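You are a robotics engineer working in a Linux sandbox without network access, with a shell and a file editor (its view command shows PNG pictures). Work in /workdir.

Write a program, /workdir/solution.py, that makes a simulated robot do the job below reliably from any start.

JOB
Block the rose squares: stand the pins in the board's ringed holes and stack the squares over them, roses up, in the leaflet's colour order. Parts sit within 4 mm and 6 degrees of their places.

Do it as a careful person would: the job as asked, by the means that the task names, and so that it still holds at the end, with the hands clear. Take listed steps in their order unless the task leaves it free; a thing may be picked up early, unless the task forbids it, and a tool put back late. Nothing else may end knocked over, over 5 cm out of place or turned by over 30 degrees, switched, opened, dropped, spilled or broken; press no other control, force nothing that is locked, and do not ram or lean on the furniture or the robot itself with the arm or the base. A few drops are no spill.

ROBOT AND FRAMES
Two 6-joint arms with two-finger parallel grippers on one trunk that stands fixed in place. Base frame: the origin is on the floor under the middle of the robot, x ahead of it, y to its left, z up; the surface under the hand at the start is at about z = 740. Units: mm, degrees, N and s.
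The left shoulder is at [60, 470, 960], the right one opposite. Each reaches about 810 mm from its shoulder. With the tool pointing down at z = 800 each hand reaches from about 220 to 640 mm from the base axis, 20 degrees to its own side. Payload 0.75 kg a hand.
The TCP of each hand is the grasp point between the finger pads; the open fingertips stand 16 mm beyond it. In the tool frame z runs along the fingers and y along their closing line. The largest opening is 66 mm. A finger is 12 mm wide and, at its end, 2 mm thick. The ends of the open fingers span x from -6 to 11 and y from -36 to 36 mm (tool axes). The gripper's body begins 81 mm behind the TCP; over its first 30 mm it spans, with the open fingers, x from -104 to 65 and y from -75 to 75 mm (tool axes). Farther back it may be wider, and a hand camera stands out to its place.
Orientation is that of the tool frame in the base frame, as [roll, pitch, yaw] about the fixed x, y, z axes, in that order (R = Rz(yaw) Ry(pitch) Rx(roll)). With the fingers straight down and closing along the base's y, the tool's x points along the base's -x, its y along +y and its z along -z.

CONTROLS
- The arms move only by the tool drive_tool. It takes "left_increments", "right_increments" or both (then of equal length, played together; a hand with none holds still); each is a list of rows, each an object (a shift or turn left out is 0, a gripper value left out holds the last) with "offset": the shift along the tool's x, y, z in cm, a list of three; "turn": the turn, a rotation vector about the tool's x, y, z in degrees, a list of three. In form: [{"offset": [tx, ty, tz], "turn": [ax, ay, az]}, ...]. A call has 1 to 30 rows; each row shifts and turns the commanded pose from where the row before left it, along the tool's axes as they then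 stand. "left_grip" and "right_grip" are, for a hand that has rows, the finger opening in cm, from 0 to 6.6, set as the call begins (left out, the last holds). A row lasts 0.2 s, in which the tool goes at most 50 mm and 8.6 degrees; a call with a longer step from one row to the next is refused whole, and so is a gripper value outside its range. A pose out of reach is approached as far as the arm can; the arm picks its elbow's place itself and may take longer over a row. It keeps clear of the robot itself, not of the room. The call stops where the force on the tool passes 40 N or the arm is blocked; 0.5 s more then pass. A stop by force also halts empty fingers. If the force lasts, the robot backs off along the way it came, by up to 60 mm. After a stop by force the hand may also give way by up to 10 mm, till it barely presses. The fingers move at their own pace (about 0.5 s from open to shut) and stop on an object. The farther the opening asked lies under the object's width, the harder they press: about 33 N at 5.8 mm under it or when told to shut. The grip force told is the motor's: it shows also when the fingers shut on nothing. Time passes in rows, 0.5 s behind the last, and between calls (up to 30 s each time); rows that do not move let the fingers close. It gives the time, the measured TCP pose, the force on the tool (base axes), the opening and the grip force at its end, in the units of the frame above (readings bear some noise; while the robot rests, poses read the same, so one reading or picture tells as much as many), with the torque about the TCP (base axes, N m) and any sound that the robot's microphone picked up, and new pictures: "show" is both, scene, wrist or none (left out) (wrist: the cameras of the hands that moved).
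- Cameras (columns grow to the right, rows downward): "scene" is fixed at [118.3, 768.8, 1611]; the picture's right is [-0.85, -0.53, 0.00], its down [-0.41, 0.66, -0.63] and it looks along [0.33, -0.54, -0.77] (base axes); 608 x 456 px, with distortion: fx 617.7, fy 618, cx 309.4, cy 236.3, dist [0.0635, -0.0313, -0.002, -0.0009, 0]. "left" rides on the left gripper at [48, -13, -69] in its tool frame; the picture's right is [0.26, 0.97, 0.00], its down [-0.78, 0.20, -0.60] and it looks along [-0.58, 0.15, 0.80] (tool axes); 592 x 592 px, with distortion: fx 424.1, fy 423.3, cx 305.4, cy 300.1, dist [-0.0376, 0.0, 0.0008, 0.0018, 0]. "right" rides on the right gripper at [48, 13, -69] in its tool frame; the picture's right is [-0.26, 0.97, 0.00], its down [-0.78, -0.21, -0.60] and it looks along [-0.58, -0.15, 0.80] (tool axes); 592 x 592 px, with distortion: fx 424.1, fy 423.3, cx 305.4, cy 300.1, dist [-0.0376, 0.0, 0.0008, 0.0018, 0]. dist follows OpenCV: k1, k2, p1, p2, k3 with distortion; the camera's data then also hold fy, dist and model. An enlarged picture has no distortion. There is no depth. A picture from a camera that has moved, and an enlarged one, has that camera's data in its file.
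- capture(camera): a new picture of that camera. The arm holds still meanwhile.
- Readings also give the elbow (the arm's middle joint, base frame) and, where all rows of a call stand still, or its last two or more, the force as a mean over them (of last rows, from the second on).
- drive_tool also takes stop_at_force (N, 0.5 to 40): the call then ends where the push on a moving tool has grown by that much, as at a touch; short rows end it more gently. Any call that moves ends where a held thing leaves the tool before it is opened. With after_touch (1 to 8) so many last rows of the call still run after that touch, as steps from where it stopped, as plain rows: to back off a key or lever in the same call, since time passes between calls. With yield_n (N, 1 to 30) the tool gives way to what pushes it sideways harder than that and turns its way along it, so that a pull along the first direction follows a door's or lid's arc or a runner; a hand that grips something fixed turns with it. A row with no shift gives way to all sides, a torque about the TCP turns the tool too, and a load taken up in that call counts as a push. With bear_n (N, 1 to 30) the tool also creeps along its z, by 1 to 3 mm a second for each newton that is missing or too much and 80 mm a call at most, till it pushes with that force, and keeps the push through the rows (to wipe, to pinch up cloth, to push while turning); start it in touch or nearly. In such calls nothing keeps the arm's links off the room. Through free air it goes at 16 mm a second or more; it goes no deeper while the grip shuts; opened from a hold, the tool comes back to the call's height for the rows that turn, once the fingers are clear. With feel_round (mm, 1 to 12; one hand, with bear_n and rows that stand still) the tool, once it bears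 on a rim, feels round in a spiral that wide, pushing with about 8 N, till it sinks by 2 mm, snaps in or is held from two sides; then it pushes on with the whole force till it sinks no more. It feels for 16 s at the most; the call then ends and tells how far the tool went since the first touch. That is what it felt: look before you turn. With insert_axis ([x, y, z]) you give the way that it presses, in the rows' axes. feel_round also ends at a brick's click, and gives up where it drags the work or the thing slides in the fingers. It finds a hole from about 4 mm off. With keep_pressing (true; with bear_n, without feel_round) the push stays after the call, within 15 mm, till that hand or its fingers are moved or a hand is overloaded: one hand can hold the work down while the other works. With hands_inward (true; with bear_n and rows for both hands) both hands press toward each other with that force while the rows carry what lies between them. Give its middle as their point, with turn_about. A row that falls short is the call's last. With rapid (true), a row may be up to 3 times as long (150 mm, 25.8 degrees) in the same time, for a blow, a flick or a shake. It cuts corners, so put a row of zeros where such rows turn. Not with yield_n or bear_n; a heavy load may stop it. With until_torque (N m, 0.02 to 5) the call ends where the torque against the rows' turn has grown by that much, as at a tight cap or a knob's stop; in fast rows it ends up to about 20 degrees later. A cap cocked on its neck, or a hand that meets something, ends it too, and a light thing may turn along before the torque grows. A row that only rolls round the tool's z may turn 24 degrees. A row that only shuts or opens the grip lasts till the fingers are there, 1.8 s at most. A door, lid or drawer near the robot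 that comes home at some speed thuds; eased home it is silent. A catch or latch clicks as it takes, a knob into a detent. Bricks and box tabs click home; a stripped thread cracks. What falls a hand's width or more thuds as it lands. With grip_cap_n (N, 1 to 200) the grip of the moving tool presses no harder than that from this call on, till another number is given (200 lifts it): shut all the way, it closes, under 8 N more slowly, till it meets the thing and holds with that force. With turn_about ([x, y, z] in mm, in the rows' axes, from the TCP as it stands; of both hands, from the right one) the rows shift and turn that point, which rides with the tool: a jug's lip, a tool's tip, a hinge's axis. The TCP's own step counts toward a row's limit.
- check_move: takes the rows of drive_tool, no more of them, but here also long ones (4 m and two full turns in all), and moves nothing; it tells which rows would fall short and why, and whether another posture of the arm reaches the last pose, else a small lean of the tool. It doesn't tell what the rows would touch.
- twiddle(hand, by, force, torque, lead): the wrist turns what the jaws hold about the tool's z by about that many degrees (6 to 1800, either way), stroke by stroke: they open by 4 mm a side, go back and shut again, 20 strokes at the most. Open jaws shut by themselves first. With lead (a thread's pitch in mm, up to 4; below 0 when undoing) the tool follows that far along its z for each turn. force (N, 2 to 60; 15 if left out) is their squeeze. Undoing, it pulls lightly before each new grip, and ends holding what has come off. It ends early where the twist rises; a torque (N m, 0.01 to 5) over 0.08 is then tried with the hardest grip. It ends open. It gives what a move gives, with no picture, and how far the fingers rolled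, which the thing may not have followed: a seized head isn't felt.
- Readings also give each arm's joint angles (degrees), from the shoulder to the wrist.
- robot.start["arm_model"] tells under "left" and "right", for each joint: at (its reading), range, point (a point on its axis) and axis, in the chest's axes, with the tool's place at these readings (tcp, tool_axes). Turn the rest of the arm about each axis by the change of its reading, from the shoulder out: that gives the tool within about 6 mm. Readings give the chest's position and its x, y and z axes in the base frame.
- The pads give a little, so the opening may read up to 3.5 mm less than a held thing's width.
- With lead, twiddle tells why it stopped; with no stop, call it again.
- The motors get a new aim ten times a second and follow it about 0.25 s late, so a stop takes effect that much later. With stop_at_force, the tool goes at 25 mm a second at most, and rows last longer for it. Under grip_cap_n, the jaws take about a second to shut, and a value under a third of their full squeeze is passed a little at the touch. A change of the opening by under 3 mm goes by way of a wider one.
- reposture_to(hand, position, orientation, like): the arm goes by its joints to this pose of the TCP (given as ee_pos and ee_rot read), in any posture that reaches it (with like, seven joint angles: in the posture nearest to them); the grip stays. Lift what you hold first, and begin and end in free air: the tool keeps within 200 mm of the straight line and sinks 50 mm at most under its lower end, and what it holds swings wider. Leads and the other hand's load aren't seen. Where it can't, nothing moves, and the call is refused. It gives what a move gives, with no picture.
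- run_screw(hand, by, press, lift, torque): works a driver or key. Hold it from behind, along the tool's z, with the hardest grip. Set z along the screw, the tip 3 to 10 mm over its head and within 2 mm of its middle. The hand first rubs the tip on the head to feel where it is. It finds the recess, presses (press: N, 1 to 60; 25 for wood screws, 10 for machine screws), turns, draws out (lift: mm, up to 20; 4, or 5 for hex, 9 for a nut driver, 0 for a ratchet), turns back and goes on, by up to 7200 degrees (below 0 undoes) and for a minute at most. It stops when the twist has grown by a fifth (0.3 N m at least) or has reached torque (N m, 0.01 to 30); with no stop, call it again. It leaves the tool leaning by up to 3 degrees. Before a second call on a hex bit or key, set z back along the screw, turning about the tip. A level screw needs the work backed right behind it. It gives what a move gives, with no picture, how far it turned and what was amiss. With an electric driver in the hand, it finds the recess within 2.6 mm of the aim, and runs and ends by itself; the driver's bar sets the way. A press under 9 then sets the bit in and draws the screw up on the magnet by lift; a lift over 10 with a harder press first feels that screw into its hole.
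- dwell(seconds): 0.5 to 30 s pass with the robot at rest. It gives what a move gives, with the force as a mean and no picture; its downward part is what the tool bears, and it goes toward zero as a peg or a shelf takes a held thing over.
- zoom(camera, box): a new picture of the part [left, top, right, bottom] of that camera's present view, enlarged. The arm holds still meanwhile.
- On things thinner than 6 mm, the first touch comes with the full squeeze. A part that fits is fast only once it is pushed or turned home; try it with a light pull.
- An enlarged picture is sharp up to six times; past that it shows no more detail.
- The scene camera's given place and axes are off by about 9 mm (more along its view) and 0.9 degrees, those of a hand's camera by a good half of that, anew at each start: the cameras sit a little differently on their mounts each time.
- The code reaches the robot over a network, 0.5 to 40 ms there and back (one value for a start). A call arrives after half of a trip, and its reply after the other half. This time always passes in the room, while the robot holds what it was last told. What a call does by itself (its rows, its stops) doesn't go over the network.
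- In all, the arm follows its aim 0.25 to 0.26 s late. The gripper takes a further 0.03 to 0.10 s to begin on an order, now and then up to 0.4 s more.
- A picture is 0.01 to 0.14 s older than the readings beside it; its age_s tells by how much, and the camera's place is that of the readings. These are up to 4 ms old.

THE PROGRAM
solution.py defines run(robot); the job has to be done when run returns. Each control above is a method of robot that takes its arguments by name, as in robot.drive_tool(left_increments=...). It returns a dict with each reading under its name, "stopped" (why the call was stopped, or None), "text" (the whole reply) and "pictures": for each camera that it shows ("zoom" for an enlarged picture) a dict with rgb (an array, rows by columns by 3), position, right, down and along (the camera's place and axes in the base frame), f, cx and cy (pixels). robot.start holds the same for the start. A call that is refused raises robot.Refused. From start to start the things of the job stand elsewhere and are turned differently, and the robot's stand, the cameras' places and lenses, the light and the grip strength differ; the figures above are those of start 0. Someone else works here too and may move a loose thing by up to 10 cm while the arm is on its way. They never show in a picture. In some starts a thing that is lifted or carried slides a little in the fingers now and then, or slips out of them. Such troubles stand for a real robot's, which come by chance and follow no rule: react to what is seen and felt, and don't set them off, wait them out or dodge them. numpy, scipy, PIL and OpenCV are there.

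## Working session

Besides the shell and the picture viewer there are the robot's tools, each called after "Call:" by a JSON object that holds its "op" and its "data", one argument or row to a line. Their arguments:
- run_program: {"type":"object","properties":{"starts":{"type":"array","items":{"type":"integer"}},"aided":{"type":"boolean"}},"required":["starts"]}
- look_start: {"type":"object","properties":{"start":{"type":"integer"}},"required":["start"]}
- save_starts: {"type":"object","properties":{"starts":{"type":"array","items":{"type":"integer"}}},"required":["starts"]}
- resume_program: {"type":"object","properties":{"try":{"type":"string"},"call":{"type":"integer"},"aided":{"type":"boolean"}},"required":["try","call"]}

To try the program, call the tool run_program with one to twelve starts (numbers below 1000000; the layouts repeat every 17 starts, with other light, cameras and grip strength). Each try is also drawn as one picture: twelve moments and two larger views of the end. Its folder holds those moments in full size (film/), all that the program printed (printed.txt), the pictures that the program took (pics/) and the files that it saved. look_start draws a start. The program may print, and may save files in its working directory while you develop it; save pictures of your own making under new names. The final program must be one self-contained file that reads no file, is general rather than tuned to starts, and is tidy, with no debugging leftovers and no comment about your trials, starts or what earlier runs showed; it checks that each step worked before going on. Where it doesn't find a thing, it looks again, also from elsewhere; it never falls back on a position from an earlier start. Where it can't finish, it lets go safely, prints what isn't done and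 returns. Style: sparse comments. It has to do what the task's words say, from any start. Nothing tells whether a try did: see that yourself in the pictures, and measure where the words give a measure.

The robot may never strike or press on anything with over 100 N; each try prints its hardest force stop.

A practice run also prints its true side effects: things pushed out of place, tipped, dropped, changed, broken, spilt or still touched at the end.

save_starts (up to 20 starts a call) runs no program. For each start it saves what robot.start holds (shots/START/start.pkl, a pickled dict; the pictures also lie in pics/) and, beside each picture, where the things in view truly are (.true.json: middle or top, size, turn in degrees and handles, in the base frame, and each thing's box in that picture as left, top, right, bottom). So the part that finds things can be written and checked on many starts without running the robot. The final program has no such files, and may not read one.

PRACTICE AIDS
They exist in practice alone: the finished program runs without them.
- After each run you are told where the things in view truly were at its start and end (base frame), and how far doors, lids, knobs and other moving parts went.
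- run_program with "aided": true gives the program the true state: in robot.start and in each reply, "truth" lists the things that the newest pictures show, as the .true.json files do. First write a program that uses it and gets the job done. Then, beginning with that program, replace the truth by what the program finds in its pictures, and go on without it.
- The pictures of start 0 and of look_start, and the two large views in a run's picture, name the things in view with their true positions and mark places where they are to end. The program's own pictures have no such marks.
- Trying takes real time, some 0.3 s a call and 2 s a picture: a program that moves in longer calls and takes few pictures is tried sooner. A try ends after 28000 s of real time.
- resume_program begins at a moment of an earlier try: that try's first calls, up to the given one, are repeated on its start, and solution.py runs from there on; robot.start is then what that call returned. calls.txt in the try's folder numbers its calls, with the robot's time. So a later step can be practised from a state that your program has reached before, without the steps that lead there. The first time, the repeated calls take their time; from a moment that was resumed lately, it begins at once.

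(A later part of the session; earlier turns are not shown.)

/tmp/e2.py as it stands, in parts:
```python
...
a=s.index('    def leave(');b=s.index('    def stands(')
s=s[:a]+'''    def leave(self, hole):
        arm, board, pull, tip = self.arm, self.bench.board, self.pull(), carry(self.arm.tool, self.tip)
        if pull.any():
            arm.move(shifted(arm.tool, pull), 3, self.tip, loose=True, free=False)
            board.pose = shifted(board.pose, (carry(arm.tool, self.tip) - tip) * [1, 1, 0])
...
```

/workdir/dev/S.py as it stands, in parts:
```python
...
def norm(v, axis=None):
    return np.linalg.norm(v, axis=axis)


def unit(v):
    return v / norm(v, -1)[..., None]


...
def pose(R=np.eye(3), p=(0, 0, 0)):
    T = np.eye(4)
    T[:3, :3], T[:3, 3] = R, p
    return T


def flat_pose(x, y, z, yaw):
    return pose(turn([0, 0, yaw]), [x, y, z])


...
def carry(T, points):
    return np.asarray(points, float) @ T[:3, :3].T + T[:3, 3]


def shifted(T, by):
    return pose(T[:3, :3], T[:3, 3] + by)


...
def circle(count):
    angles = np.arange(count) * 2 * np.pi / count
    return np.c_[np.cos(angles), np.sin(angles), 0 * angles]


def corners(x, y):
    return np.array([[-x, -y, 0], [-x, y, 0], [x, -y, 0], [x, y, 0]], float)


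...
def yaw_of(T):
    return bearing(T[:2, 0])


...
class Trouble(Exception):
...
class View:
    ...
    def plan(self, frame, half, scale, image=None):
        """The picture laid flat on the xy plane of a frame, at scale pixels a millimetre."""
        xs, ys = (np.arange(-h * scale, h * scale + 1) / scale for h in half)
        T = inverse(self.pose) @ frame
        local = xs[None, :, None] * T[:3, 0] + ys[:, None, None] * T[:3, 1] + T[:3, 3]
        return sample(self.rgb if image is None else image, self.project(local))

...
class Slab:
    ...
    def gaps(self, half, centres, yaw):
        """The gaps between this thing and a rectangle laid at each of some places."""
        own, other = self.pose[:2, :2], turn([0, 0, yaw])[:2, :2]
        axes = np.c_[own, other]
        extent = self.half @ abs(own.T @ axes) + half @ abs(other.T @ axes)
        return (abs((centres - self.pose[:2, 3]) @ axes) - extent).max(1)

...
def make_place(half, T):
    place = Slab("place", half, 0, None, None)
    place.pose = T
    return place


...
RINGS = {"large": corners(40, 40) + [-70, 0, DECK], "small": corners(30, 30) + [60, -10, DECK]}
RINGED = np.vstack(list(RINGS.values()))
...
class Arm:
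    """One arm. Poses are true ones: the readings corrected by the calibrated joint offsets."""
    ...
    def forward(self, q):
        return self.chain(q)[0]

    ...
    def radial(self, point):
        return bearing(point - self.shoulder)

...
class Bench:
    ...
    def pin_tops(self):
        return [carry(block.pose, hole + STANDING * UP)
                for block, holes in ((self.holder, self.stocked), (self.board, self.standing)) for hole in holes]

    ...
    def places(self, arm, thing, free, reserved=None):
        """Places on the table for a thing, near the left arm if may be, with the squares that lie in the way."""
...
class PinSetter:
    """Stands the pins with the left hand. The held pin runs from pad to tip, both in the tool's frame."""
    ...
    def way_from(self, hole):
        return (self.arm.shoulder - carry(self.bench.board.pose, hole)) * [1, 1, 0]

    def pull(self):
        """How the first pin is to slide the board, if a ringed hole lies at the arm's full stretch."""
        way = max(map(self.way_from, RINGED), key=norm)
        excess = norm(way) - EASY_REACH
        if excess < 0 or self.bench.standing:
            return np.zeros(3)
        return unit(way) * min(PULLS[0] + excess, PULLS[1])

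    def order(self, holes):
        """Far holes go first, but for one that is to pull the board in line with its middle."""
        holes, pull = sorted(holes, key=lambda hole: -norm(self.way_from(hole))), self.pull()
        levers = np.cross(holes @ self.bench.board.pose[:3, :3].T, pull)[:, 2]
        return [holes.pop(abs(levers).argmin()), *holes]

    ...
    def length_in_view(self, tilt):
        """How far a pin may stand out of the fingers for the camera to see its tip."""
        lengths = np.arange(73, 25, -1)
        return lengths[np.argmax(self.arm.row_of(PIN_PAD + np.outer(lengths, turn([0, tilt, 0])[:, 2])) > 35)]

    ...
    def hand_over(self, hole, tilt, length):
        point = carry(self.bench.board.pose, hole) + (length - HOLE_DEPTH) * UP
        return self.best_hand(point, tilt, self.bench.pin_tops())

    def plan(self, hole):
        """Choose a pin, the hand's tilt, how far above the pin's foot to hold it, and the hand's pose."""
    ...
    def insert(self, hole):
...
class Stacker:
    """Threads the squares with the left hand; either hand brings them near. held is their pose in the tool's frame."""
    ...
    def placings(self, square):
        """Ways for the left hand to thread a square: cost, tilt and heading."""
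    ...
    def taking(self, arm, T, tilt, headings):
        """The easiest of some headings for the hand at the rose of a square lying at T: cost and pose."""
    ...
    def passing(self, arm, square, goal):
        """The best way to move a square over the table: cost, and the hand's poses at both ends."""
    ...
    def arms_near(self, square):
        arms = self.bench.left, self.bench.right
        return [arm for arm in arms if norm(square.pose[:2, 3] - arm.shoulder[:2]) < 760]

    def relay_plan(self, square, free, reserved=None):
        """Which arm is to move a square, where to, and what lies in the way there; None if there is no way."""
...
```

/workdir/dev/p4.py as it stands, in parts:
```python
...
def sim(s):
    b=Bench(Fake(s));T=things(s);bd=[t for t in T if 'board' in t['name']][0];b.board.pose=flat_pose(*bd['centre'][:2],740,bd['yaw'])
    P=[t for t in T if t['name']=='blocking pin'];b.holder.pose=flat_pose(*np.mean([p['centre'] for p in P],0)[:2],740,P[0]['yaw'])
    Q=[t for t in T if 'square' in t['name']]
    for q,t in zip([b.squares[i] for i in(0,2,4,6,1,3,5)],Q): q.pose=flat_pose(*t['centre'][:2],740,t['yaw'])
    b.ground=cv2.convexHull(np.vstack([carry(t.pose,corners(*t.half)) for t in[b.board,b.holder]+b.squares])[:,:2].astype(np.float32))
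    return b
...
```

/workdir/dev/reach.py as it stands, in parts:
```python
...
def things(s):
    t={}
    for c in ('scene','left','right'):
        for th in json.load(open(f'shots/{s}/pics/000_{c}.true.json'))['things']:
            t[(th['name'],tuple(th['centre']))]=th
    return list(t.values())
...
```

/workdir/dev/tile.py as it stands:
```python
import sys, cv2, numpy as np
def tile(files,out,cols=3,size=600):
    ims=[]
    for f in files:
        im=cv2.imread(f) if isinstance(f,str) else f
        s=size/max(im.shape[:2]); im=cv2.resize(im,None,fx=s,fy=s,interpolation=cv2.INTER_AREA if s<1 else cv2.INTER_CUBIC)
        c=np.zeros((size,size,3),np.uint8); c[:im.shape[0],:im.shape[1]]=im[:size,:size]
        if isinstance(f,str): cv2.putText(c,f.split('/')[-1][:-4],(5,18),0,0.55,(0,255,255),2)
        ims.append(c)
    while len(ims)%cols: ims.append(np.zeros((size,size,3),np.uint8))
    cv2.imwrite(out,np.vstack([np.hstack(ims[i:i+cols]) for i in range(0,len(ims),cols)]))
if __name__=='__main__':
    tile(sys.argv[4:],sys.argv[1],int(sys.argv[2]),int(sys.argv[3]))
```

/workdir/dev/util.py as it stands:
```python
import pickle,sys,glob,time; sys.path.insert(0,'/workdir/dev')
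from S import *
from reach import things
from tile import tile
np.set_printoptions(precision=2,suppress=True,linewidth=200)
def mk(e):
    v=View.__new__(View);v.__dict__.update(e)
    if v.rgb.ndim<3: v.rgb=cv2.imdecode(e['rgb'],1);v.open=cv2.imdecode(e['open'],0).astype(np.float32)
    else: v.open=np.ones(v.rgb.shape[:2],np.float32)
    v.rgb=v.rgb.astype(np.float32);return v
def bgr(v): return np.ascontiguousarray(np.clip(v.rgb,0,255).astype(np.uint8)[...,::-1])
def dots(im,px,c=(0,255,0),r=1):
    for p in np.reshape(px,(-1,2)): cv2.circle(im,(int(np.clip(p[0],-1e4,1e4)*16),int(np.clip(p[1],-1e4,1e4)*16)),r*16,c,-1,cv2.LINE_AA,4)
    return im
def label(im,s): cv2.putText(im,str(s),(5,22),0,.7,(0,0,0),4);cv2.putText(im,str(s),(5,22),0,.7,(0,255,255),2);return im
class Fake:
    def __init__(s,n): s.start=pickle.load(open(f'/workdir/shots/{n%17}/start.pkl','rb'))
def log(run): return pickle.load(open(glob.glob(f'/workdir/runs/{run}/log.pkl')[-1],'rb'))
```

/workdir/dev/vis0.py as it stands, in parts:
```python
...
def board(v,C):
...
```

View /workdir/dev/t1.png

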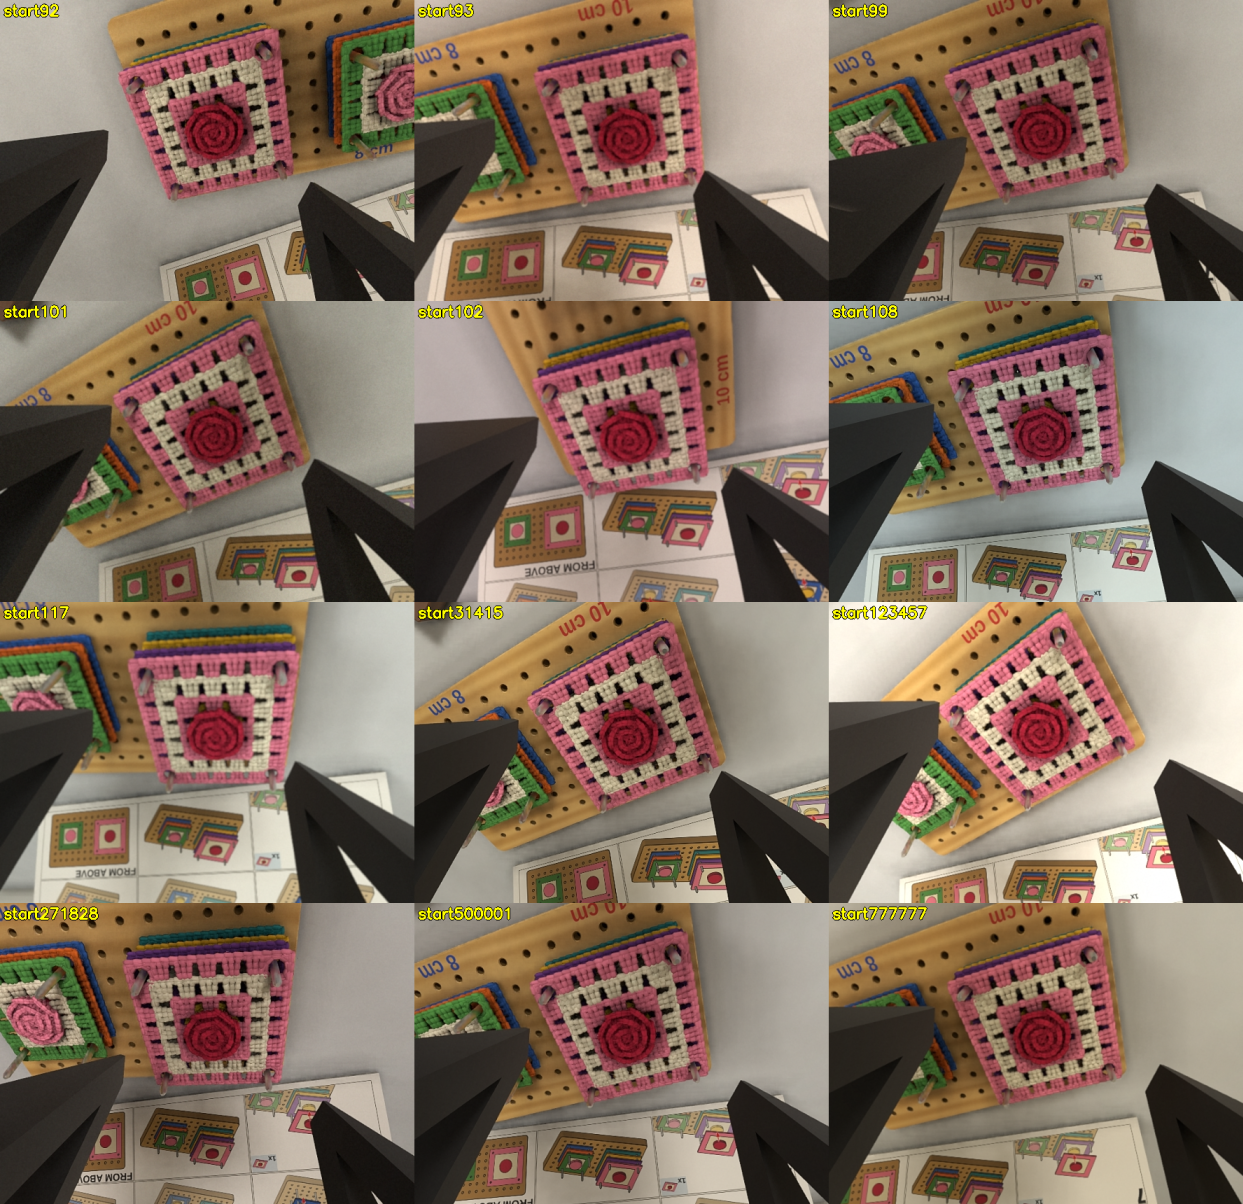

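View /workdir/dev/t2.png

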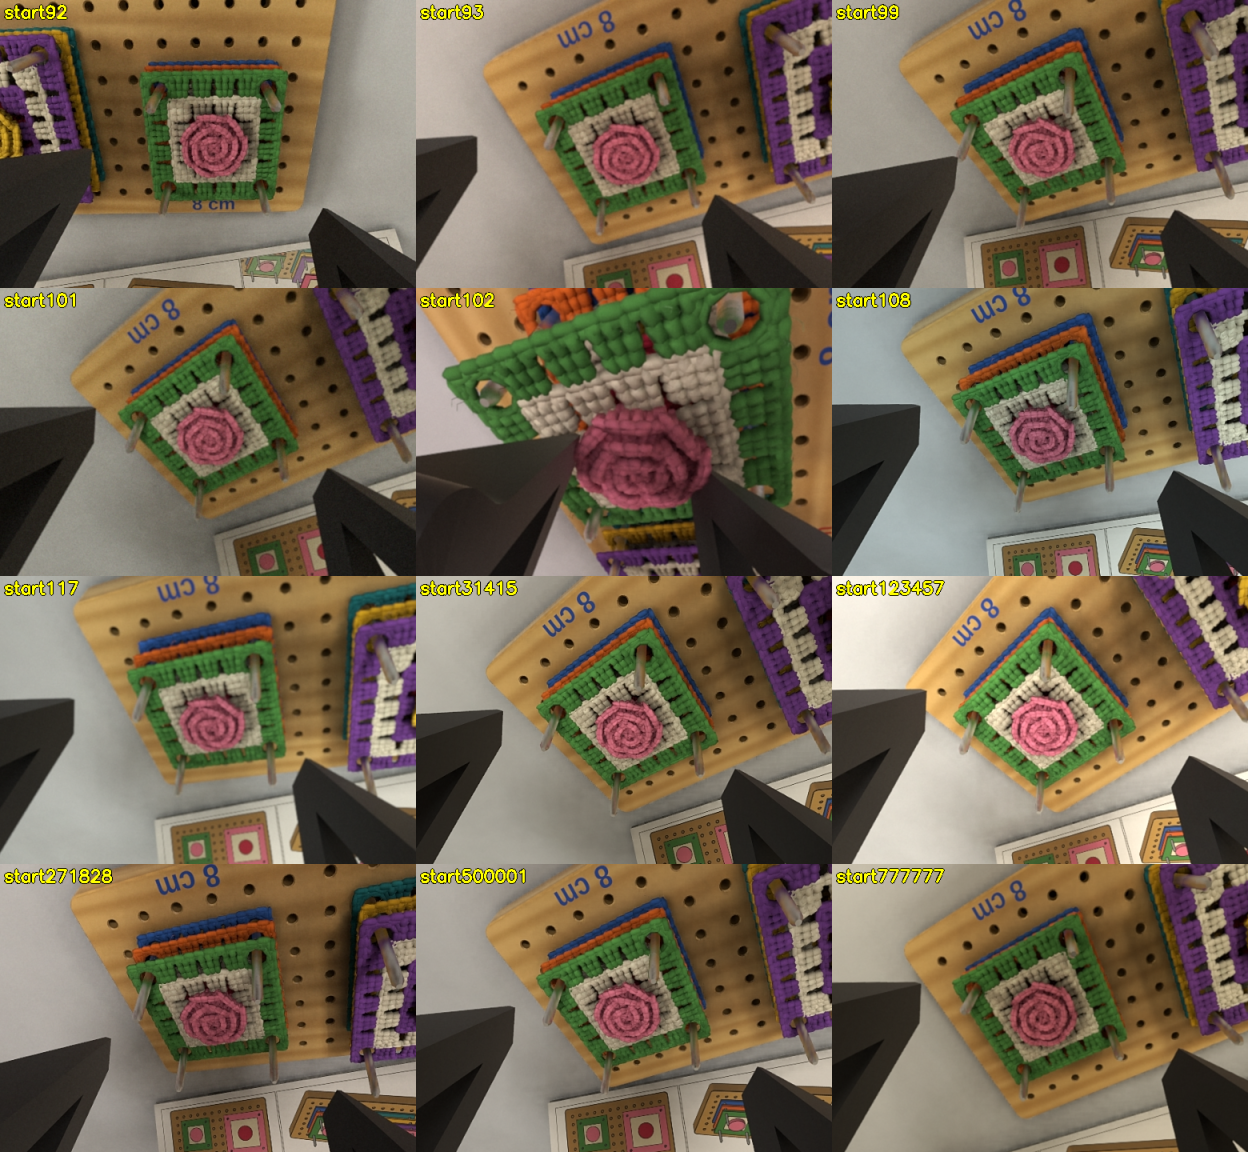

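View /workdir/runs/046_start102/film.png

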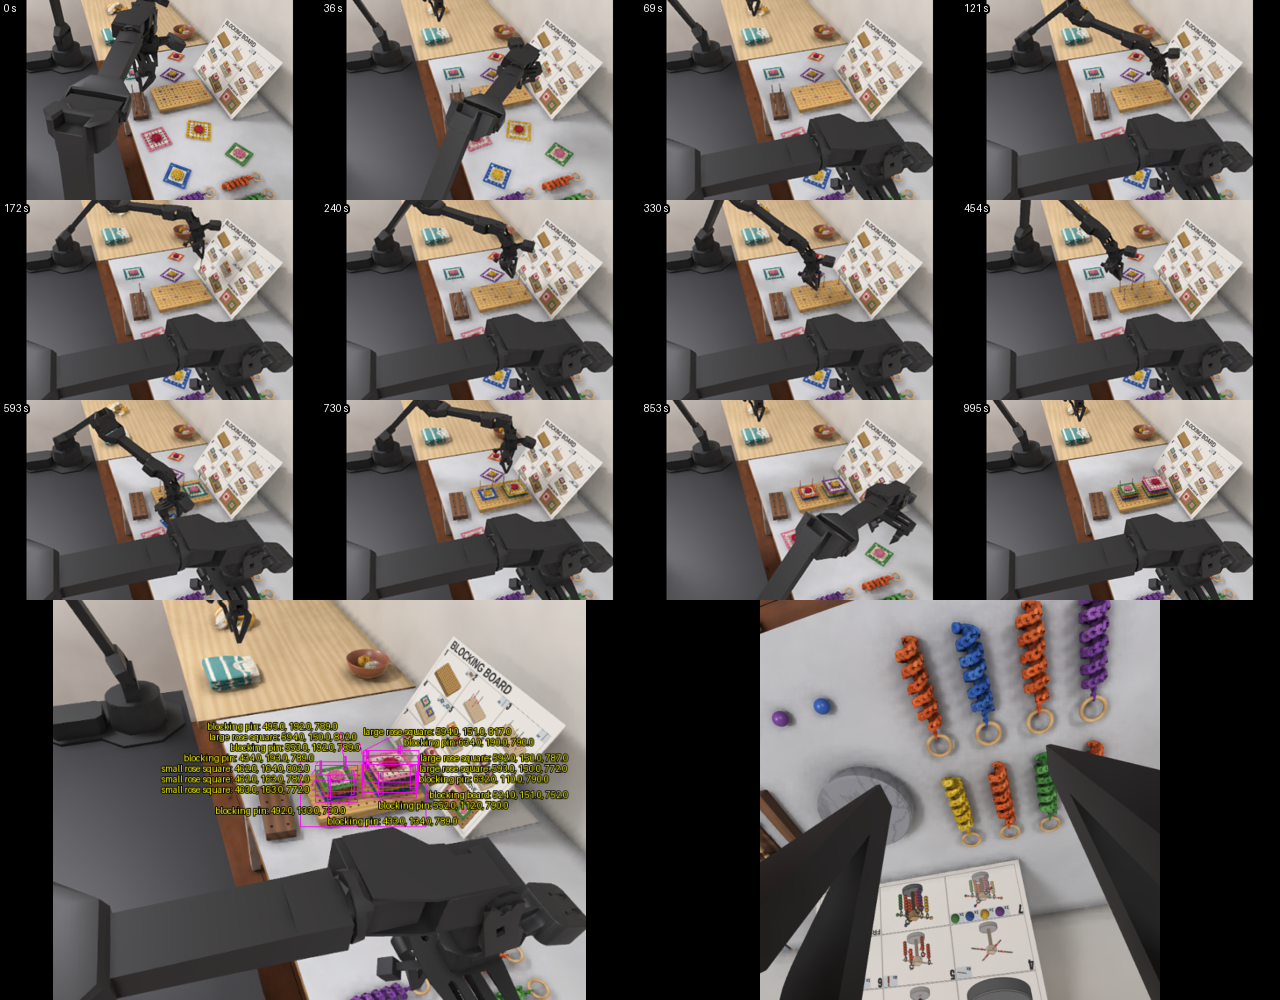

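```bash
cd /workdir/dev; cat p4.py; echo ------; cat p5.py; echo ------; cat reach.py | head -30; echo -----; cat lay.py; ls -t p*.py | head -5; head -c 1500 p14.py
```

```text
from util import *
def sim(s):
    b=Bench(Fake(s));T=things(s);bd=[t for t in T if 'board' in t['name']][0];b.board.pose=flat_pose(*bd['centre'][:2],740,bd['yaw'])
    P=[t for t in T if t['name']=='blocking pin'];b.holder.pose=flat_pose(*np.mean([p['centre'] for p in P],0)[:2],740,P[0]['yaw'])
    Q=[t for t in T if 'square' in t['name']]
    for q,t in zip([b.squares[i] for i in(0,2,4,6,1,3,5)],Q): q.pose=flat_pose(*t['centre'][:2],740,t['yaw'])
    b.ground=cv2.convexHull(np.vstack([carry(t.pose,corners(*t.half)) for t in[b.board,b.holder]+b.squares])[:,:2].astype(np.float32))
    return b
def tilt(h): return 180-lean_of(h[:3,2])
if __name__=='__main__':
  for s in eval(sys.argv[1]):
    b=sim(s);b.stocked=[];b.standing=list(RINGED);S=Stacker(b);o=['%2d'%s];t0=time.time()
    try:
        for q in b.squares:
            ways=S.placings(q)
            for _ in range(4):
                cost,_,way=S.plan(q.pose,ways)
                if cost<=ways[0][0]+8: break
                m=q;arm,goal,bl=S.relay_plan(q,False)
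                if bl: r=make_place(q.half,goal);m=bl[0];arm,goal,_=S.relay_plan(m,True,r)
                c,h,t=S.passing(arm,m,goal);o.append('[%s %s t%.0f c%.0f]'%(arm.side[0],m.name[:2],tilt(h),c));m.pose=goal
            o.append('%s t%d c%.0f'%(q.name[:2],way[1],cost));b.stacked.append(q)
    except Trouble as e: o.append(str(e))
    print(' '.join(o),'%.0fs'%(time.time()-t0),flush=True)
------
from p4 import *
for s in eval(sys.argv[1]):
    b=sim(s)
    if len(sys.argv)>2:
        e=log(sys.argv[2])[-9];b.board.pose=e['board'];b.holder.pose=e['holder'];print(e['board'][:3,3],e['holder'][:3,3])
    p=PinSetter(b);o=['%2d'%s];t0=time.time()
    for k in RINGS:
        for hole in sorted(RINGS[k],key=lambda h:-norm(carry(b.board.pose,h)-b.left.shoulder)):
            d=norm((carry(b.board.pose,hole)-b.left.shoulder)[:2])
            try:
                i,tilt,length,T=p.plan(hole);c,H=p.hand_over(hole,tilt,length);b.stocked.pop(i)
                o.append('%d t%d c%.0f p%.0f w%.0f|'%(d,tilt,c,b.left.posture(H)[4],norm(b.left.wrist(H))))
            except Trouble as e: o.append('%d FAIL|'%d)
            b.standing.append(hole)
    print(' '.join(o),'%.0fs'%(time.time()-t0),flush=True)
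------
import pickle, numpy as np, json
def things(s):
    t={}
    for c in ('scene','left','right'):
        for th in json.load(open(f'shots/{s}/pics/000_{c}.true.json'))['things']:
            t[(th['name'],tuple(th['centre']))]=th
    return list(t.values())
if __name__=='__main__':
  for s in range(17):
    d=pickle.load(open(f'shots/{s}/start.pkl','rb'))
    L=np.array(d['arm_model']['left']['point'][1][:2]);R=np.array(d['arm_model']['right']['point'][1][:2])
    T=things(s)
    b=[t for t in T if 'board' in t['name']][0]
    a=np.radians(b['yaw']);M=np.array([[np.cos(a),-np.sin(a)],[np.sin(a),np.cos(a)]])
    f=lambda p:'%d/%d'%(np.linalg.norm(p[:2]-L),np.linalg.norm(p[:2]-R))
    g=lambda x,y:np.array(b['centre'][:2])+M@[x,y]
    print(s,L,R,'red',[f(g(x,y)) for x in(-110,-30) for y in(-40,40)],'blue',[f(g(x,y)) for x in(30,90) for y in(-40,20)])
    P=np.array([t['centre'] for t in T if 'pin' in t['name']])
    dl=np.linalg.norm(P[:,:2]-L,axis=1);dr=np.linalg.norm(P[:,:2]-R,axis=1)
    print('    stacks',f(g(-70,0)),f(g(60,-10)),'pins L %d-%d R %d-%d'%(dl.min(),dl.max(),dr.min(),dr.max()),'sq',[t['name'][0]+f(np.array(t['centre'])) for t in T if 'square' in t['name']])
-----
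from util import *
ims=[]
for s in range(17):
    v=View(Fake(s).start['pictures']['scene']);fr=flat_pose(480,80,742,0)
    im=v.plan(fr,(300,540),0.5)[...,::-1].copy()
    P=lambda x,y:(int((x-180)*.5),int((y+460)*.5))
    for c in((60,470),(60,-470)): cv2.circle(im,P(*c),int(690*.5),(0,255,255),1)
    for t in things(s):
        if 'pin' in t['name'] and 'block' not in t['name'].split()[-1]: cv2.circle(im,P(*t['centre'][:2]),2,(0,0,255),-1);continue
        c=carry(flat_pose(*t['centre'],t['yaw']),np.array([[1,1,0],[1,-1,0],[-1,-1,0],[-1,1,0]])*np.array(t['size'])/2)
        cv2.polylines(im,[np.array([P(*p[:2]) for p in c])],True,(255,0,255),1)
    im=np.ascontiguousarray(im.transpose(1,0,2)[::-1,::-1]);cv2.putText(im,str(s),(5,20),0,.7,(0,255,255),2);ims.append(im)
ims.append(ims[0]*0)
cv2.imwrite('dev/t.png',np.vstack([np.hstack(ims[i:i+3]) for i in range(0,18,3)]))
print(Fake(0).start['arm_model']['left']['range'],Fake(0).start['arm_model']['right']['range'])
print({(t['name'],tuple(t['size'])) for s in range(17) for t in things(s)})
p12.py
p14.py
p13.py
p11.py
p10.py
from p4 import *
for s in range(17):
    b=sim(s);P=b.board.pose[:2,3]
    print('%2d'%s,P.round().astype(int),int(yaw_of(b.board.pose)),' '.join('%s%d,%d'%(t.name[:2],*(t.pose[:2,3]-P)) for t in [b.holder]+b.squares))
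```

```bash
cd /workdir; cat dev/p12.py; echo -----; cat dev/p13.py; echo ----; python3 dev/p14.py; python3 - <<'EOF'
import sys; sys.path.insert(0,'dev')
from reach import things
import pickle
for s in range(17):
    T=things(s);d=pickle.load(open(f'shots/{s}/start.pkl','rb'))
    print(s,sorted({(t['name'][:14],*map(int,t['centre'][:2])) for t in T if not any(k in t['name'] for k in('square','blocking'))})[:3],d['pictures']['scene']['position'])
EOF
```

```text
from p4 import *
for s,cases in ((6,((0,0),(0,-15),(5,-30),(15,-40))),(15,((0,0),(5,-30))),(7,((125,-95),(100,-90))),(0,((80,-50),(70,-20)))):
  for dx,dy in cases:
    b=sim(s)
    for t in [b.board,b.holder]+b.squares: t.pose=shifted(t.pose,np.array([dx,dy,0.]))
    p=PinSetter(b);o=['%2d'%s,str((dx,dy)),'pull %d'%norm(p.pull())]
    for k in RINGS:
        for hole in p.order(RINGS[k]):
            d=norm(p.way_from(hole))
            try:
                i,tilt,length,T=p.plan(hole);c,H=p.hand_over(hole,tilt,length);b.stocked.pop(i)
                o.append('%d t%d c%.0f|'%(d,tilt,c))
            except Trouble as e: o.append('%d FAIL|'%d)
            b.board.pose=shifted(b.board.pose,p.pull())
            b.standing.append(hole)
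    S=Stacker(b);b.stocked=[]
    for q in b.squares[:2]:
        try: w=S.placings(q);o.append('%s t%d c%.0f'%(q.name[:2],w[0][1],w[0][0]))
        except Exception as e: o.append(q.name[:2]+' FAIL')
        b.stacked.append(q)
    print(' '.join(o),flush=True)
-----
from p4 import *
for s in range(17):
    b=sim(s);P=b.board.pose;out=[]
    H=carry(P,RINGED);far=max(H,key=lambda h:norm((h-b.left.shoulder)[:2]))
    for name,d in (('sh',unit((b.left.shoulder-far)*[1,1,0])),('-x',np.array([-1.,0,0])),('+y',np.array([0,1.,0]))):
        g=[min(t.gaps(b.board.half,(P[:3,3]+k*d)[None,:2],yaw_of(P))[0] for t in [b.holder]+b.squares) for k in (0,20,35)]
        out.append('%s %s'%(name,np.round(g).astype(int)))
    print(s,int(norm((far-b.left.shoulder)[:2])),*out)
----
 0 [524 151] 179 pi-210,-7 te-167,258 bl-172,-386 ye-9,-220 or114,344 pu28,181 gr85,-377 pi-191,-207
 1 [571 190] -85 pi-197,97 te-177,274 bl-133,-356 ye-42,-209 or-19,409 pu58,253 gr94,-353 pi-179,-192
 2 [528 113] -88 pi-145,3 te-192,189 bl-128,-412 ye-9,-226 or-154,327 pu-24,237 gr-2,-386 pi-196,-260
 3 [535 111] -74 pi-194,-24 te-179,247 bl-175,-373 ye75,-232 or-89,395 pu24,238 gr-16,-393 pi-147,-230
 4 [582 178] -84 pi-200,-53 te-88,233 bl-125,-375 ye23,-220 or-216,274 pu52,216 gr96,-412 pi-177,-215
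 5 [587 150] -96 pi-169,11 te-225,220 bl-204,-262 ye7,-232 or-93,336 pu28,214 gr-113,-388 pi-184,-141
 6 [634  97] -88 pi-225,-67 te-178,143 bl-199,-433 ye14,-288 or-43,353 pu46,212 gr-25,-435 pi-198,-243
 7 [498 196] 81 pi-164,-27 te-180,251 bl-116,-428 ye-8,-227 or-57,314 pu56,228 gr100,-402 pi-138,-288
 8 [556 157] -89 pi-173,47 te-187,221 bl-193,-397 ye7,-270 or-202,355 pu-34,286 gr-88,-393 pi-177,-256
 9 [486 145] -90 pi-150,-46 te-165,146 bl-153,-371 ye57,-211 or-61,318 pu63,211 gr42,-375 pi-145,-230
10 [536 219] -81 pi-227,-30 te-182,148 bl-164,-404 ye38,-249 or-111,272 pu149,259 gr90,-399 pi-151,-235
11 [511 106] -100 pi-185,40 te-194,267 bl-164,-393 ye-9,-223 or-65,299 pu59,217 gr-12,-380 pi-167,-242
12 [523 161] -91 pi-180,-66 te-186,187 bl-196,-409 ye2,-219 or-156,339 pu19,249 gr79,-361 pi-183,-271
13 [538 150] -90 pi-169,-35 te-191,223 bl-219,-381 ye-25,-217 or-135,427 pu35,242 gr128,-312 pi-191,-246
14 [581 112] -88 pi-169,7 te-178,194 bl-180,-370 ye-3,-206 or-128,336 pu19,234 gr23,-389 pi-154,-219
15 [644 103] -99 pi-208,9 te-183,188 bl-216,-369 ye23,-235 or-150,376 pu10,239 gr-19,-395 pi-157,-227
16 [534  73] -84 pi-185,5 te-194,235 bl-204,-403 ye78,-217 or-56,353 pu-54,222 gr-2,-354 pi-164,-229
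0 [] [ 118.3  768.8 1611. ]
1 [] [-124.7 -342.7 2003.3]
2 [] [ 257.  -629.7 1489.5]
3 [] [ 164.   802.  1550.5]
4 [] [6.0000e-01 1.0531e+03 1.7251e+03]
5 [] [ 130.6  781.6 1445.5]
6 [] [  99.5 -419.  1654. ]
7 [] [  29.6 -553.2 1987.3]
8 [] [  89.9  833.7 1429.7]
9 [] [-277.4 -921.7 2053.6]
10 [] [  36.6  825.2 1478.6]
11 [] [  55.9  785.4 1359.7]
12 [] [ 140.1  866.3 1482.9]
13 [] [ 165.1  939.2 1446.3]
14 [] [ 187.4  976.4 1822. ]
15 [] [ 161.2  805.7 1960.5]
16 [] [  66.1  769.4 1373.4]
```

```bash
cd /workdir; cat > dev/p15.py <<'EOF'
from p4 import *
REL=[];
for s in range(17):
    b=sim(s);REL.append([(t.pose-b.board.pose)[:2,3] for t in [b.holder]+b.squares])
REL=np.array(REL);M,SD=REL.mean(0),REL.std(0)*1.1
def make(seed):
    r=np.random.default_rng(seed);b=sim(1)
    while True:
        off=r.choice([0,50,100],p=[.55,.27,.18]);x=off+r.uniform(485,560);y=np.clip(r.normal(140,42),55,230)
        b.board.pose=flat_pose(x,y,740,r.choice([-90,90,0,180],p=[.76,.08,.08,.08])+r.normal(0,7));done=[b.board]
        for t,m,sd in zip([b.holder]+b.squares,M,SD):
            for k in range(200):
                p=np.array([x,y])+m+sd*np.clip(r.normal(size=2),-2.2,2.2);yaw=r.normal(-87,13) if t is b.holder else r.uniform(0,360)
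                if p[0]>290+off and min(o.gaps(t.half,p[None],yaw)[0] for o in done)>15: break
            else: break
            t.pose=flat_pose(*p,740,yaw);done.append(t)
        if len(done)==9: break
    b.ground=cv2.convexHull(np.vstack([carry(t.pose,corners(*t.half)) for t in done])[:,:2].astype(np.float32));return b
def trial(seed):
    b=make(seed);p=PinSetter(b);o=['%3d'%seed,str(b.board.pose[:2,3].round().astype(int)),'%d'%yaw_of(b.board.pose),'far %d'%max(norm(p.way_from(h)) for h in RINGED)];bad=0;worst=0
    for k in RINGS:
        for hole in p.order(RINGS[k]):
            try:
                i,tl,length,T=p.plan(hole);c,H=p.hand_over(hole,tl,length);b.stocked.pop(i);worst=max(worst,c)
                if length>p.length_in_view(tl): o.append('blind')
            except Trouble as e: o.append('PIN %d FAIL'%norm(p.way_from(hole)));bad=1;b.stocked.pop(0)
            u=p.pull()
            if u.any(): b.board.pose=shifted(b.board.pose,unit(u)*max(norm(u)-16,0))
            b.standing.append(hole)
    o.append('pin c%.0f'%worst);S=Stacker(b);n=0;wc=0
    try:
        for q in b.squares:
            ways=S.placings(q)
            for _ in range(7):
                cost,_,way=S.plan(q.pose,ways)
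                if cost<=ways[0][0]+8: break
                m=q;w=S.relay_plan(q,False)
                if w and w[2]: m=w[2][0];w=S.relay_plan(m,True,make_place(q.half,w[1]))
                if w is None: raise Trouble('NO WAY %s for %s %s'%(m.name,q.name,m.pose[:2,3].round()))
                c,h,t=S.passing(w[0],m,w[1]);m.pose=w[1];n+=1;wc=max(wc,c)
            else: raise Trouble('LOOP '+q.name)
            b.stacked.append(q)
    except Trouble as e: o.append('FAIL '+str(e));bad=1
    print(*o,'relays',n,'c%.0f'%wc,'BAD'*bad,flush=True)
if __name__=='__main__':
    for s in eval(sys.argv[1]): trial(s)
EOF
export OMP_NUM_THREADS=1 OPENBLAS_NUM_THREADS=1; (timeout 520 python3 dev/p15.py "range(0,200,2)" > /tmp/mc0.txt 2>&1 &); timeout 520 python3 dev/p15.py "range(1,200,2)" > /tmp/mc1.txt 2>&1; cat /tmp/mc0.txt /tmp/mc1.txt | wc -l; grep -h "BAD\|blind\|Error" /tmp/mc?.txt
```

```text
103
  4 [623 210] -101 far 665 pin c1 FAIL NO WAY yellow square for yellow square [675. -27.] relays 2 c1 BAD
 28 [651 130] -87 far 749 pin c2 FAIL NO WAY yellow square for yellow square [ 725. -118.] relays 2 c17 BAD
 66 [637 119] -83 far 748 pin c1 FAIL NO WAY pink square for blue square [ 478. -136.] relays 0 c0 BAD
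 74 [624 171] -96 far 694 pin c1 FAIL NO WAY green square for green square [ 744. -188.] relays 3 c21 BAD
 76 [609 181] -82 far 691 pin c1 FAIL NO WAY yellow square for yellow square [676. -55.] relays 2 c2 BAD
 82 [649 187] 175 far 770 PIN 770 FAIL pin c2 FAIL NO WAY yellow square for yellow square [702. -62.] relays 1 c8 BAD
 96 [590 106] -92 far 710 pin c1 FAIL NO WAY green square for green square [ 761. -242.] relays 3 c4 BAD
 98 [649 164] -87 far 729 pin c2 FAIL NO WAY purple square for purple square [787. 410.] relays 3 c9 BAD
  5 [596 130] -82 far 710 pin c1 FAIL NO WAY green square for green square [ 768. -221.] relays 3 c9 BAD
  9 [607  70] 98 far 784 PIN 762 FAIL pin c1 relays 4 c16 BAD
 13 [649 180] -80 far 727 pin c2 FAIL NO WAY yellow square for yellow square [687. -61.] relays 2 c1 BAD
 51 [608 143] -92 far 702 pin c2 FAIL NO WAY green square for green square [ 780. -267.] relays 3 c4 BAD
 55 [650 127] -98 far 738 pin c3 FAIL NO WAY green square for green square [ 773. -225.] relays 3 c11 BAD
 77 [576 230] -85 far 634 pin c0 FAIL NO WAY green square for green square [ 702. -107.] relays 2 c2 BAD
```

```bash
cd /workdir; cat > dev/p16.py <<'EOF'
from p15 import *
def far(b): return {t.name[:2]+t.name[2]:int(min(norm(t.pose[:2,3]-a.shoulder[:2]) for a in(b.left,b.right))) for t in [b.board,b.holder]+b.squares}
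R=[]
for s in range(17):
    f=far(sim(s));R.append(max(f.values()));print(s,sorted(((v,k) for k,v in f.items()),reverse=True)[:3])
print(sorted(R))
X=np.array([max(far(make(s)).values()) for s in range(104)]);print(np.percentile(X,[5,25,50,75,95]),(X>700).mean())
for s in (4,28,66,74,76,82,96,98,5,9,13,51,55,77): print(s,X[s],end='; ')
EOF
python3 dev/p16.py
```

```text
0 [(606, 'yel'), (600, 'gre'), (578, 'ora')]
1 [(678, 'gre'), (650, 'yel'), (582, 'boa')]
2 [(588, 'boa'), (581, 'yel'), (505, 'gre')]
3 [(651, 'yel'), (595, 'boa'), (513, 'pur')]
4 [(693, 'yel'), (661, 'gre'), (598, 'boa')]
5 [(660, 'yel'), (616, 'boa'), (574, 'pin')]
6 [(684, 'boa'), (650, 'yel'), (640, 'pur')]
7 [(614, 'yel'), (599, 'gre'), (516, 'boa')]
8 [(616, 'yel'), (586, 'boa'), (489, 'pin')]
9 [(629, 'yel'), (535, 'boa'), (525, 'gre')]
10 [(676, 'yel'), (635, 'gre'), (624, 'pur')]
11 [(579, 'boa'), (565, 'yel'), (530, 'pur')]
12 [(621, 'yel'), (605, 'gre'), (556, 'boa')]
13 [(679, 'gre'), (606, 'yel'), (575, 'boa')]
14 [(640, 'yel'), (632, 'boa'), (577, 'gre')]
15 [(694, 'yel'), (689, 'boa'), (607, 'pur')]
16 [(640, 'yel'), (618, 'boa'), (508, 'gre')]
[579, 588, 606, 614, 616, 621, 629, 640, 640, 651, 660, 676, 678, 679, 684, 693, 694]
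[590.3  619.5  663.5  686.25 751.7 ] 0.20192307692307693
4 758; 28 752; 66 675; 74 740; 76 742; 82 761; 96 737; 98 729; 5 750; 9 705; 13 781; 51 747; 55 753; 77 738; 
```

```bash
cd /workdir; python3 - <<'EOF'
import re
s=open('dev/p15.py').read()
s=s.replace("if p[0]>290+off and","if p[0]>290+off and min(norm(p-a.shoulder[:2]) for a in(b.left,b.right))<(705 if seed>=200 else 999) and")
s=s.replace("p=[.55,.27,.18])","p=[.55,.27,.18] if seed<200 else [.25,.3,.45])")
s=s.replace("        for t,m,sd in zip(","        if seed>=200 and norm(b.board.pose[:2,3]-b.left.shoulder[:2])>705: continue\n        for t,m,sd in zip(")
open('dev/p15.py','w').write(s)
EOF
export OMP_NUM_THREADS=1 OPENBLAS_NUM_THREADS=1; (timeout 570 python3 dev/p15.py "range(200,500,2)" > /tmp/mc2.txt 2>&1 &); timeout 570 python3 dev/p15.py "range(201,500,2)" > /tmp/mc3.txt 2>&1; cat /tmp/mc2.txt /tmp/mc3.txt | wc -l; grep -h "BAD\|blind\|Error" /tmp/mc[23].txt
```

```text
108
226 [638  70] 83 far 793 PIN 771 FAIL pin c3 FAIL NO WAY yellow square for yellow square [ 662. -139.] relays 2 c2 BAD
248 [640 106] 91 far 782 PIN 760 FAIL pin c4 relays 4 c24 BAD
292 [638 106] 0 far 781 PIN 759 FAIL pin c5 relays 5 c6 BAD
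201 [625  55] -77 far 783 PIN 761 FAIL pin c3 relays 5 c23 BAD
257 [648 156] 177 far 783 PIN 783 FAIL pin c2 relays 4 c9 BAD
```

```bash
cd /workdir; cat dev/x14.py dev/x16.py; cat > dev/p17.py <<'EOF'
from p15 import *
def draw(b,extra=()):
    im=np.full((620,620,3),255,np.uint8);P=lambda p:(int((620-p[1])*.55),int((850-p[0])*.55)+100)
    cv2.polylines(im,[np.array([P(p[0]) for p in b.ground])],True,(200,200,200),1)
    for t in [b.board,b.holder]+[q for q in b.squares if q not in b.stacked]+list(extra):
        c=carry(t.pose,corners(*t.half)[[0,1,3,2]]);cv2.polylines(im,[np.array([P(p) for p in c])],True,(0,0,255) if t in extra else (0,0,0),1);cv2.putText(im,t.name[:3],P(t.pose[:3,3]+[0,25,0]),0,.45,(200,0,0),1)
    for p in b.pin_tops(): cv2.circle(im,P(p),2,(0,0,200),-1)
    for a in (b.left,b.right): cv2.circle(im,P(a.shoulder),int(700*.55),(0,200,200),1)
    return im
if __name__=='__main__':
  ims=[]
  for seed in eval(sys.argv[1]):
    b=make(seed);p=PinSetter(b);u=p.pull()
    if u.any(): b.board.pose=shifted(b.board.pose,unit(u)*max(norm(u)-16,0))
    b.stocked=[];b.standing=list(RINGED);S=Stacker(b);ex=[]
    try:
        for q in b.squares:
            ways=S.placings(q)
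            for _ in range(7):
                cost,_,way=S.plan(q.pose,ways)
                if cost<=ways[0][0]+8: break
                m=q;w=S.relay_plan(q,False);ex=[]
                if w and w[2]: m=w[2][0];ex=[make_place(q.half,w[1])];w=S.relay_plan(m,True,ex[0])
                if w is None:
                    for arm in S.arms_near(m):
                        pl=b.places(arm,m,m is not q,*ex);print(seed,m.name,arm.side,len(pl),[(g[:2,3].round().tolist(),round(S.passing(arm,m,g)[0],1)) for _,g,_ in pl[:60:12]])
                        print('  here',[(t,round(S.taking(arm,m.pose,t,arm.radial(m.pose[:3,3])+np.arange(-60,61,10))[0],1)) for t in range(10,56,5)])
                    raise Trouble()
                m.pose=w[1]
            b.stacked.append(q)
    except Trouble: pass
    ims.append(label(draw(b,ex),seed))
  tile(ims,'dev/t.png',3,560)
EOF
python3 dev/p17.py "[66,226,98]"
```

```text
def _no_stack(self,q): raise Lost()
Stacker.stack=_no_stack
Bench_sweep=Bench.sweep
def _sw(self,near,stands=((430,0),(340,25),(340,-25))):
    return [] if TAG[0]=='after' else Bench_sweep(self,near,stands)
Bench.sweep=_sw
_lv=PinSetter.leave
def leave(self,hole):
    p=self.pull();d=(carry(self.bench.board.pose,hole)-carry(self.arm.tool,self.tip))[2];n=len(MOVES)
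    tb=lambda:[(t['centre'],t['yaw'],t['tilt']) for t in SPY[0].truth if t['name']=='blocking board']
    a=tb();print('d%.0f'%d,end=':');_lv(self,hole)
    if p.any(): print('PULL',p[:2].round(),a,tb(),'F',MOVES[n]['F'],'e',MOVES[n]['e'].round(1),'far',round(max(norm(self.way_from(h)) for h in RINGED)),end=' ')
PinSetter.leave=leave
66 pink square left 394 [([460.0, 200.0], inf), ([440.0, 210.0], inf), ([440.0, 220.0], inf), ([440.0, 230.0], inf), ([450.0, 250.0], inf)]
  here [(10, inf), (15, inf), (20, inf), (25, inf), (30, inf), (35, inf), (40, inf), (45, inf), (50, inf), (55, inf)]
66 pink square right 0 []
  here [(10, np.float64(0.0)), (15, np.float64(0.0)), (20, np.float64(0.0)), (25, np.float64(0.0)), (30, np.float64(0.7)), (35, np.float64(2.4)), (40, np.float64(4.1)), (45, np.float64(5.8)), (50, np.float64(6.5)), (55, np.float64(7.0))]
226 yellow square right 0 []
  here [(10, inf), (15, inf), (20, inf), (25, inf), (30, np.float64(3.1)), (35, np.float64(0.3)), (40, np.float64(0.0)), (45, np.float64(0.6)), (50, np.float64(2.3)), (55, np.float64(4.0))]
98 purple square left 2017 [([630.0, 410.0], inf), ([630.0, 400.0], inf), ([630.0, 390.0], inf), ([630.0, 440.0], inf), ([640.0, 450.0], inf)]
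  here [(10, inf), (15, inf), (20, inf), (25, inf), (30, inf), (35, inf), (40, inf), (45, inf), (50, np.float64(3.1)), (55, np.float64(4.0))]
```

View /workdir/dev/t.png

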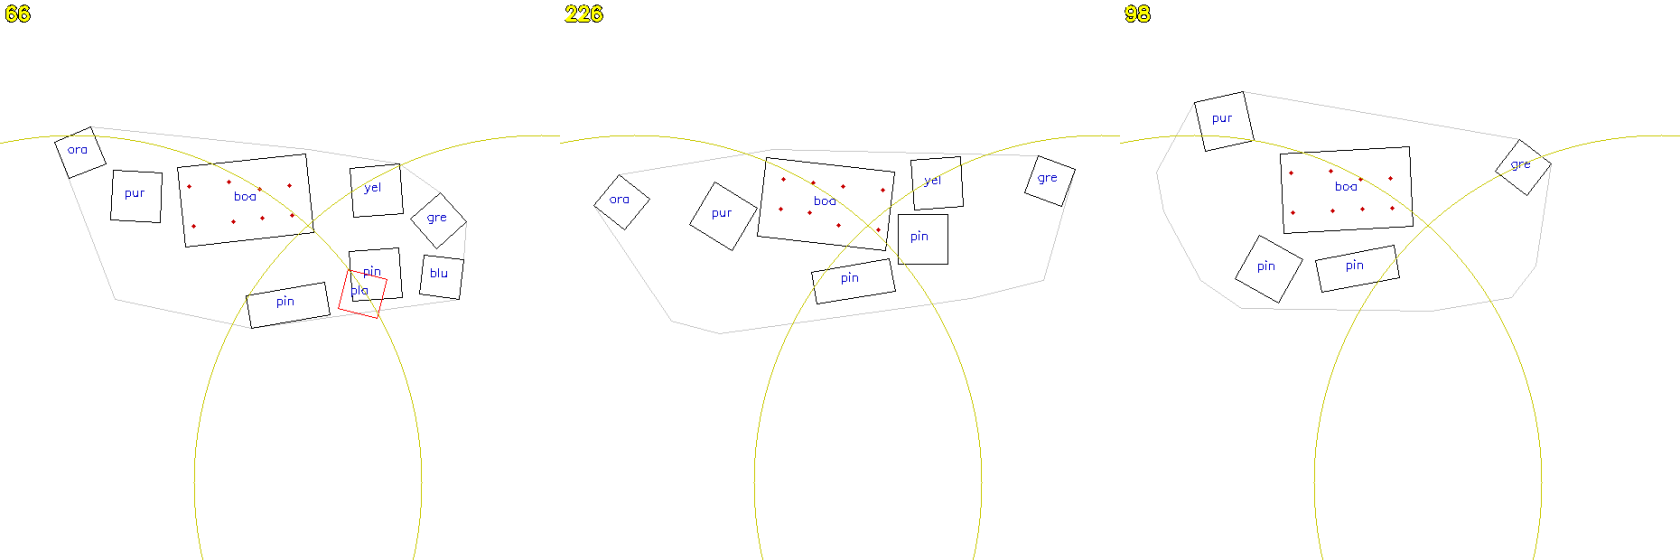

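```bash
cd /workdir; grep -h -o "PULL.*far [0-9]*" runs/041*/printed.txt runs/040*/printed.txt; cat > dev/t_pull.py <<'EOF'
from util import *
for d in sorted(glob.glob('runs/%s*'%sys.argv[1])):
    M=pickle.load(open(d+'/moves.pkl','rb'));a=Arm(Fake(0),'left')
    for i,m in enumerate(M):
        if m['k'].get('free') is False and m['k'].get('loose') and norm((carry(m['T'],m['about'])-carry(a.forward(m['q0']),m['about']))[:2])>11:
            p=lambda q:carry(a.forward(q),m['about'])
            print(d,'want',carry(m['T'],m['about'])-p(m['q0']),'got',p(m['q'])-p(m['q0']),'F',m['F'],'before',M[i-1]['F'],'w',m['w'])
EOF
python3 dev/t_pull.py 041; python3 dev/t_pull.py 043;python3 dev/t_pull.py 044
```

```text
PULL [-8.  6.] [([644.0, 103.0, 752.0], -99.0, 0)] [([640.0, 105.0, 752.0], -98.0, 0)] F [7.9, -5.5, -3.5] e [ 3.  -3.1 -0. ] far 736
PULL [-17.  13.] [([633.0, 98.0, 752.0], -88.0, 0)] [([619.0, 107.0, 752.0], -88.0, 0)] F [2.9, -1.6, -3.9] e [ 0.3 -2.4  0.1] far 733
PULL [-18.  14.] [([633.0, 97.0, 752.0], -88.0, 0)] [([619.0, 107.0, 752.0], -87.0, 0)] F [13.5, -9.5, -1.5] e [ 1.1 -2.8 -0.1] far 734
PULL [-9.  7.] [([644.0, 103.0, 752.0], -99.0, 0)] [([639.0, 106.0, 752.0], -98.0, 0)] F [4.9, -3.5, -2.8] e [ 0.5 -2.5  0.2] far 736
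runs/041_start57 want [-17.51  13.6   -0.1 ] got [-17.16  10.99   0.07] F [2.9, -1.6, -3.9] before [-4.2, 2.5, -1.8] w (3.8, 3.8)
runs/041_start6 want [-18.13  13.86   0.1 ] got [-16.94  11.11  -0.1 ] F [13.5, -9.5, -1.5] before [-1.8, 2.6, -1.6] w (3.6, 3.6)
runs/041_start66 want [-8.97  6.76 -0.1 ] got [-8.57  4.41  0.17] F [4.9, -3.5, -2.8] before [-12.5, 7.4, -1.6] w (3.6, 3.6)
runs/043_start74 want [-21.7   16.81   0.  ] got [-20.39  14.31   0.38] F [7.9, -5.7, -1.8] before [-13.1, 8.5, -2.1] w (3.8, 3.8)
runs/043_start83 want [-13.94  10.62   0.1 ] got [-12.86   8.32   0.46] F [11.4, -8.2, -0.8] before [-6.7, 4.6, -2.8] w (3.7, 3.7)
runs/044_start6 want [-22.65  17.34   0.1 ] got [-21.04  14.71   0.02] F [11.2, -7.1, -1.4] before [-14.2, 7.6, -2.6] w (3.6, 3.6)
runs/044_start83 want [-13.8   10.52   0.1 ] got [-13.19   7.41  -0.2 ] F [17.6, -10.2, -0.3] before [15.9, -10.2, 1.3] w (3.7, 3.7)
```

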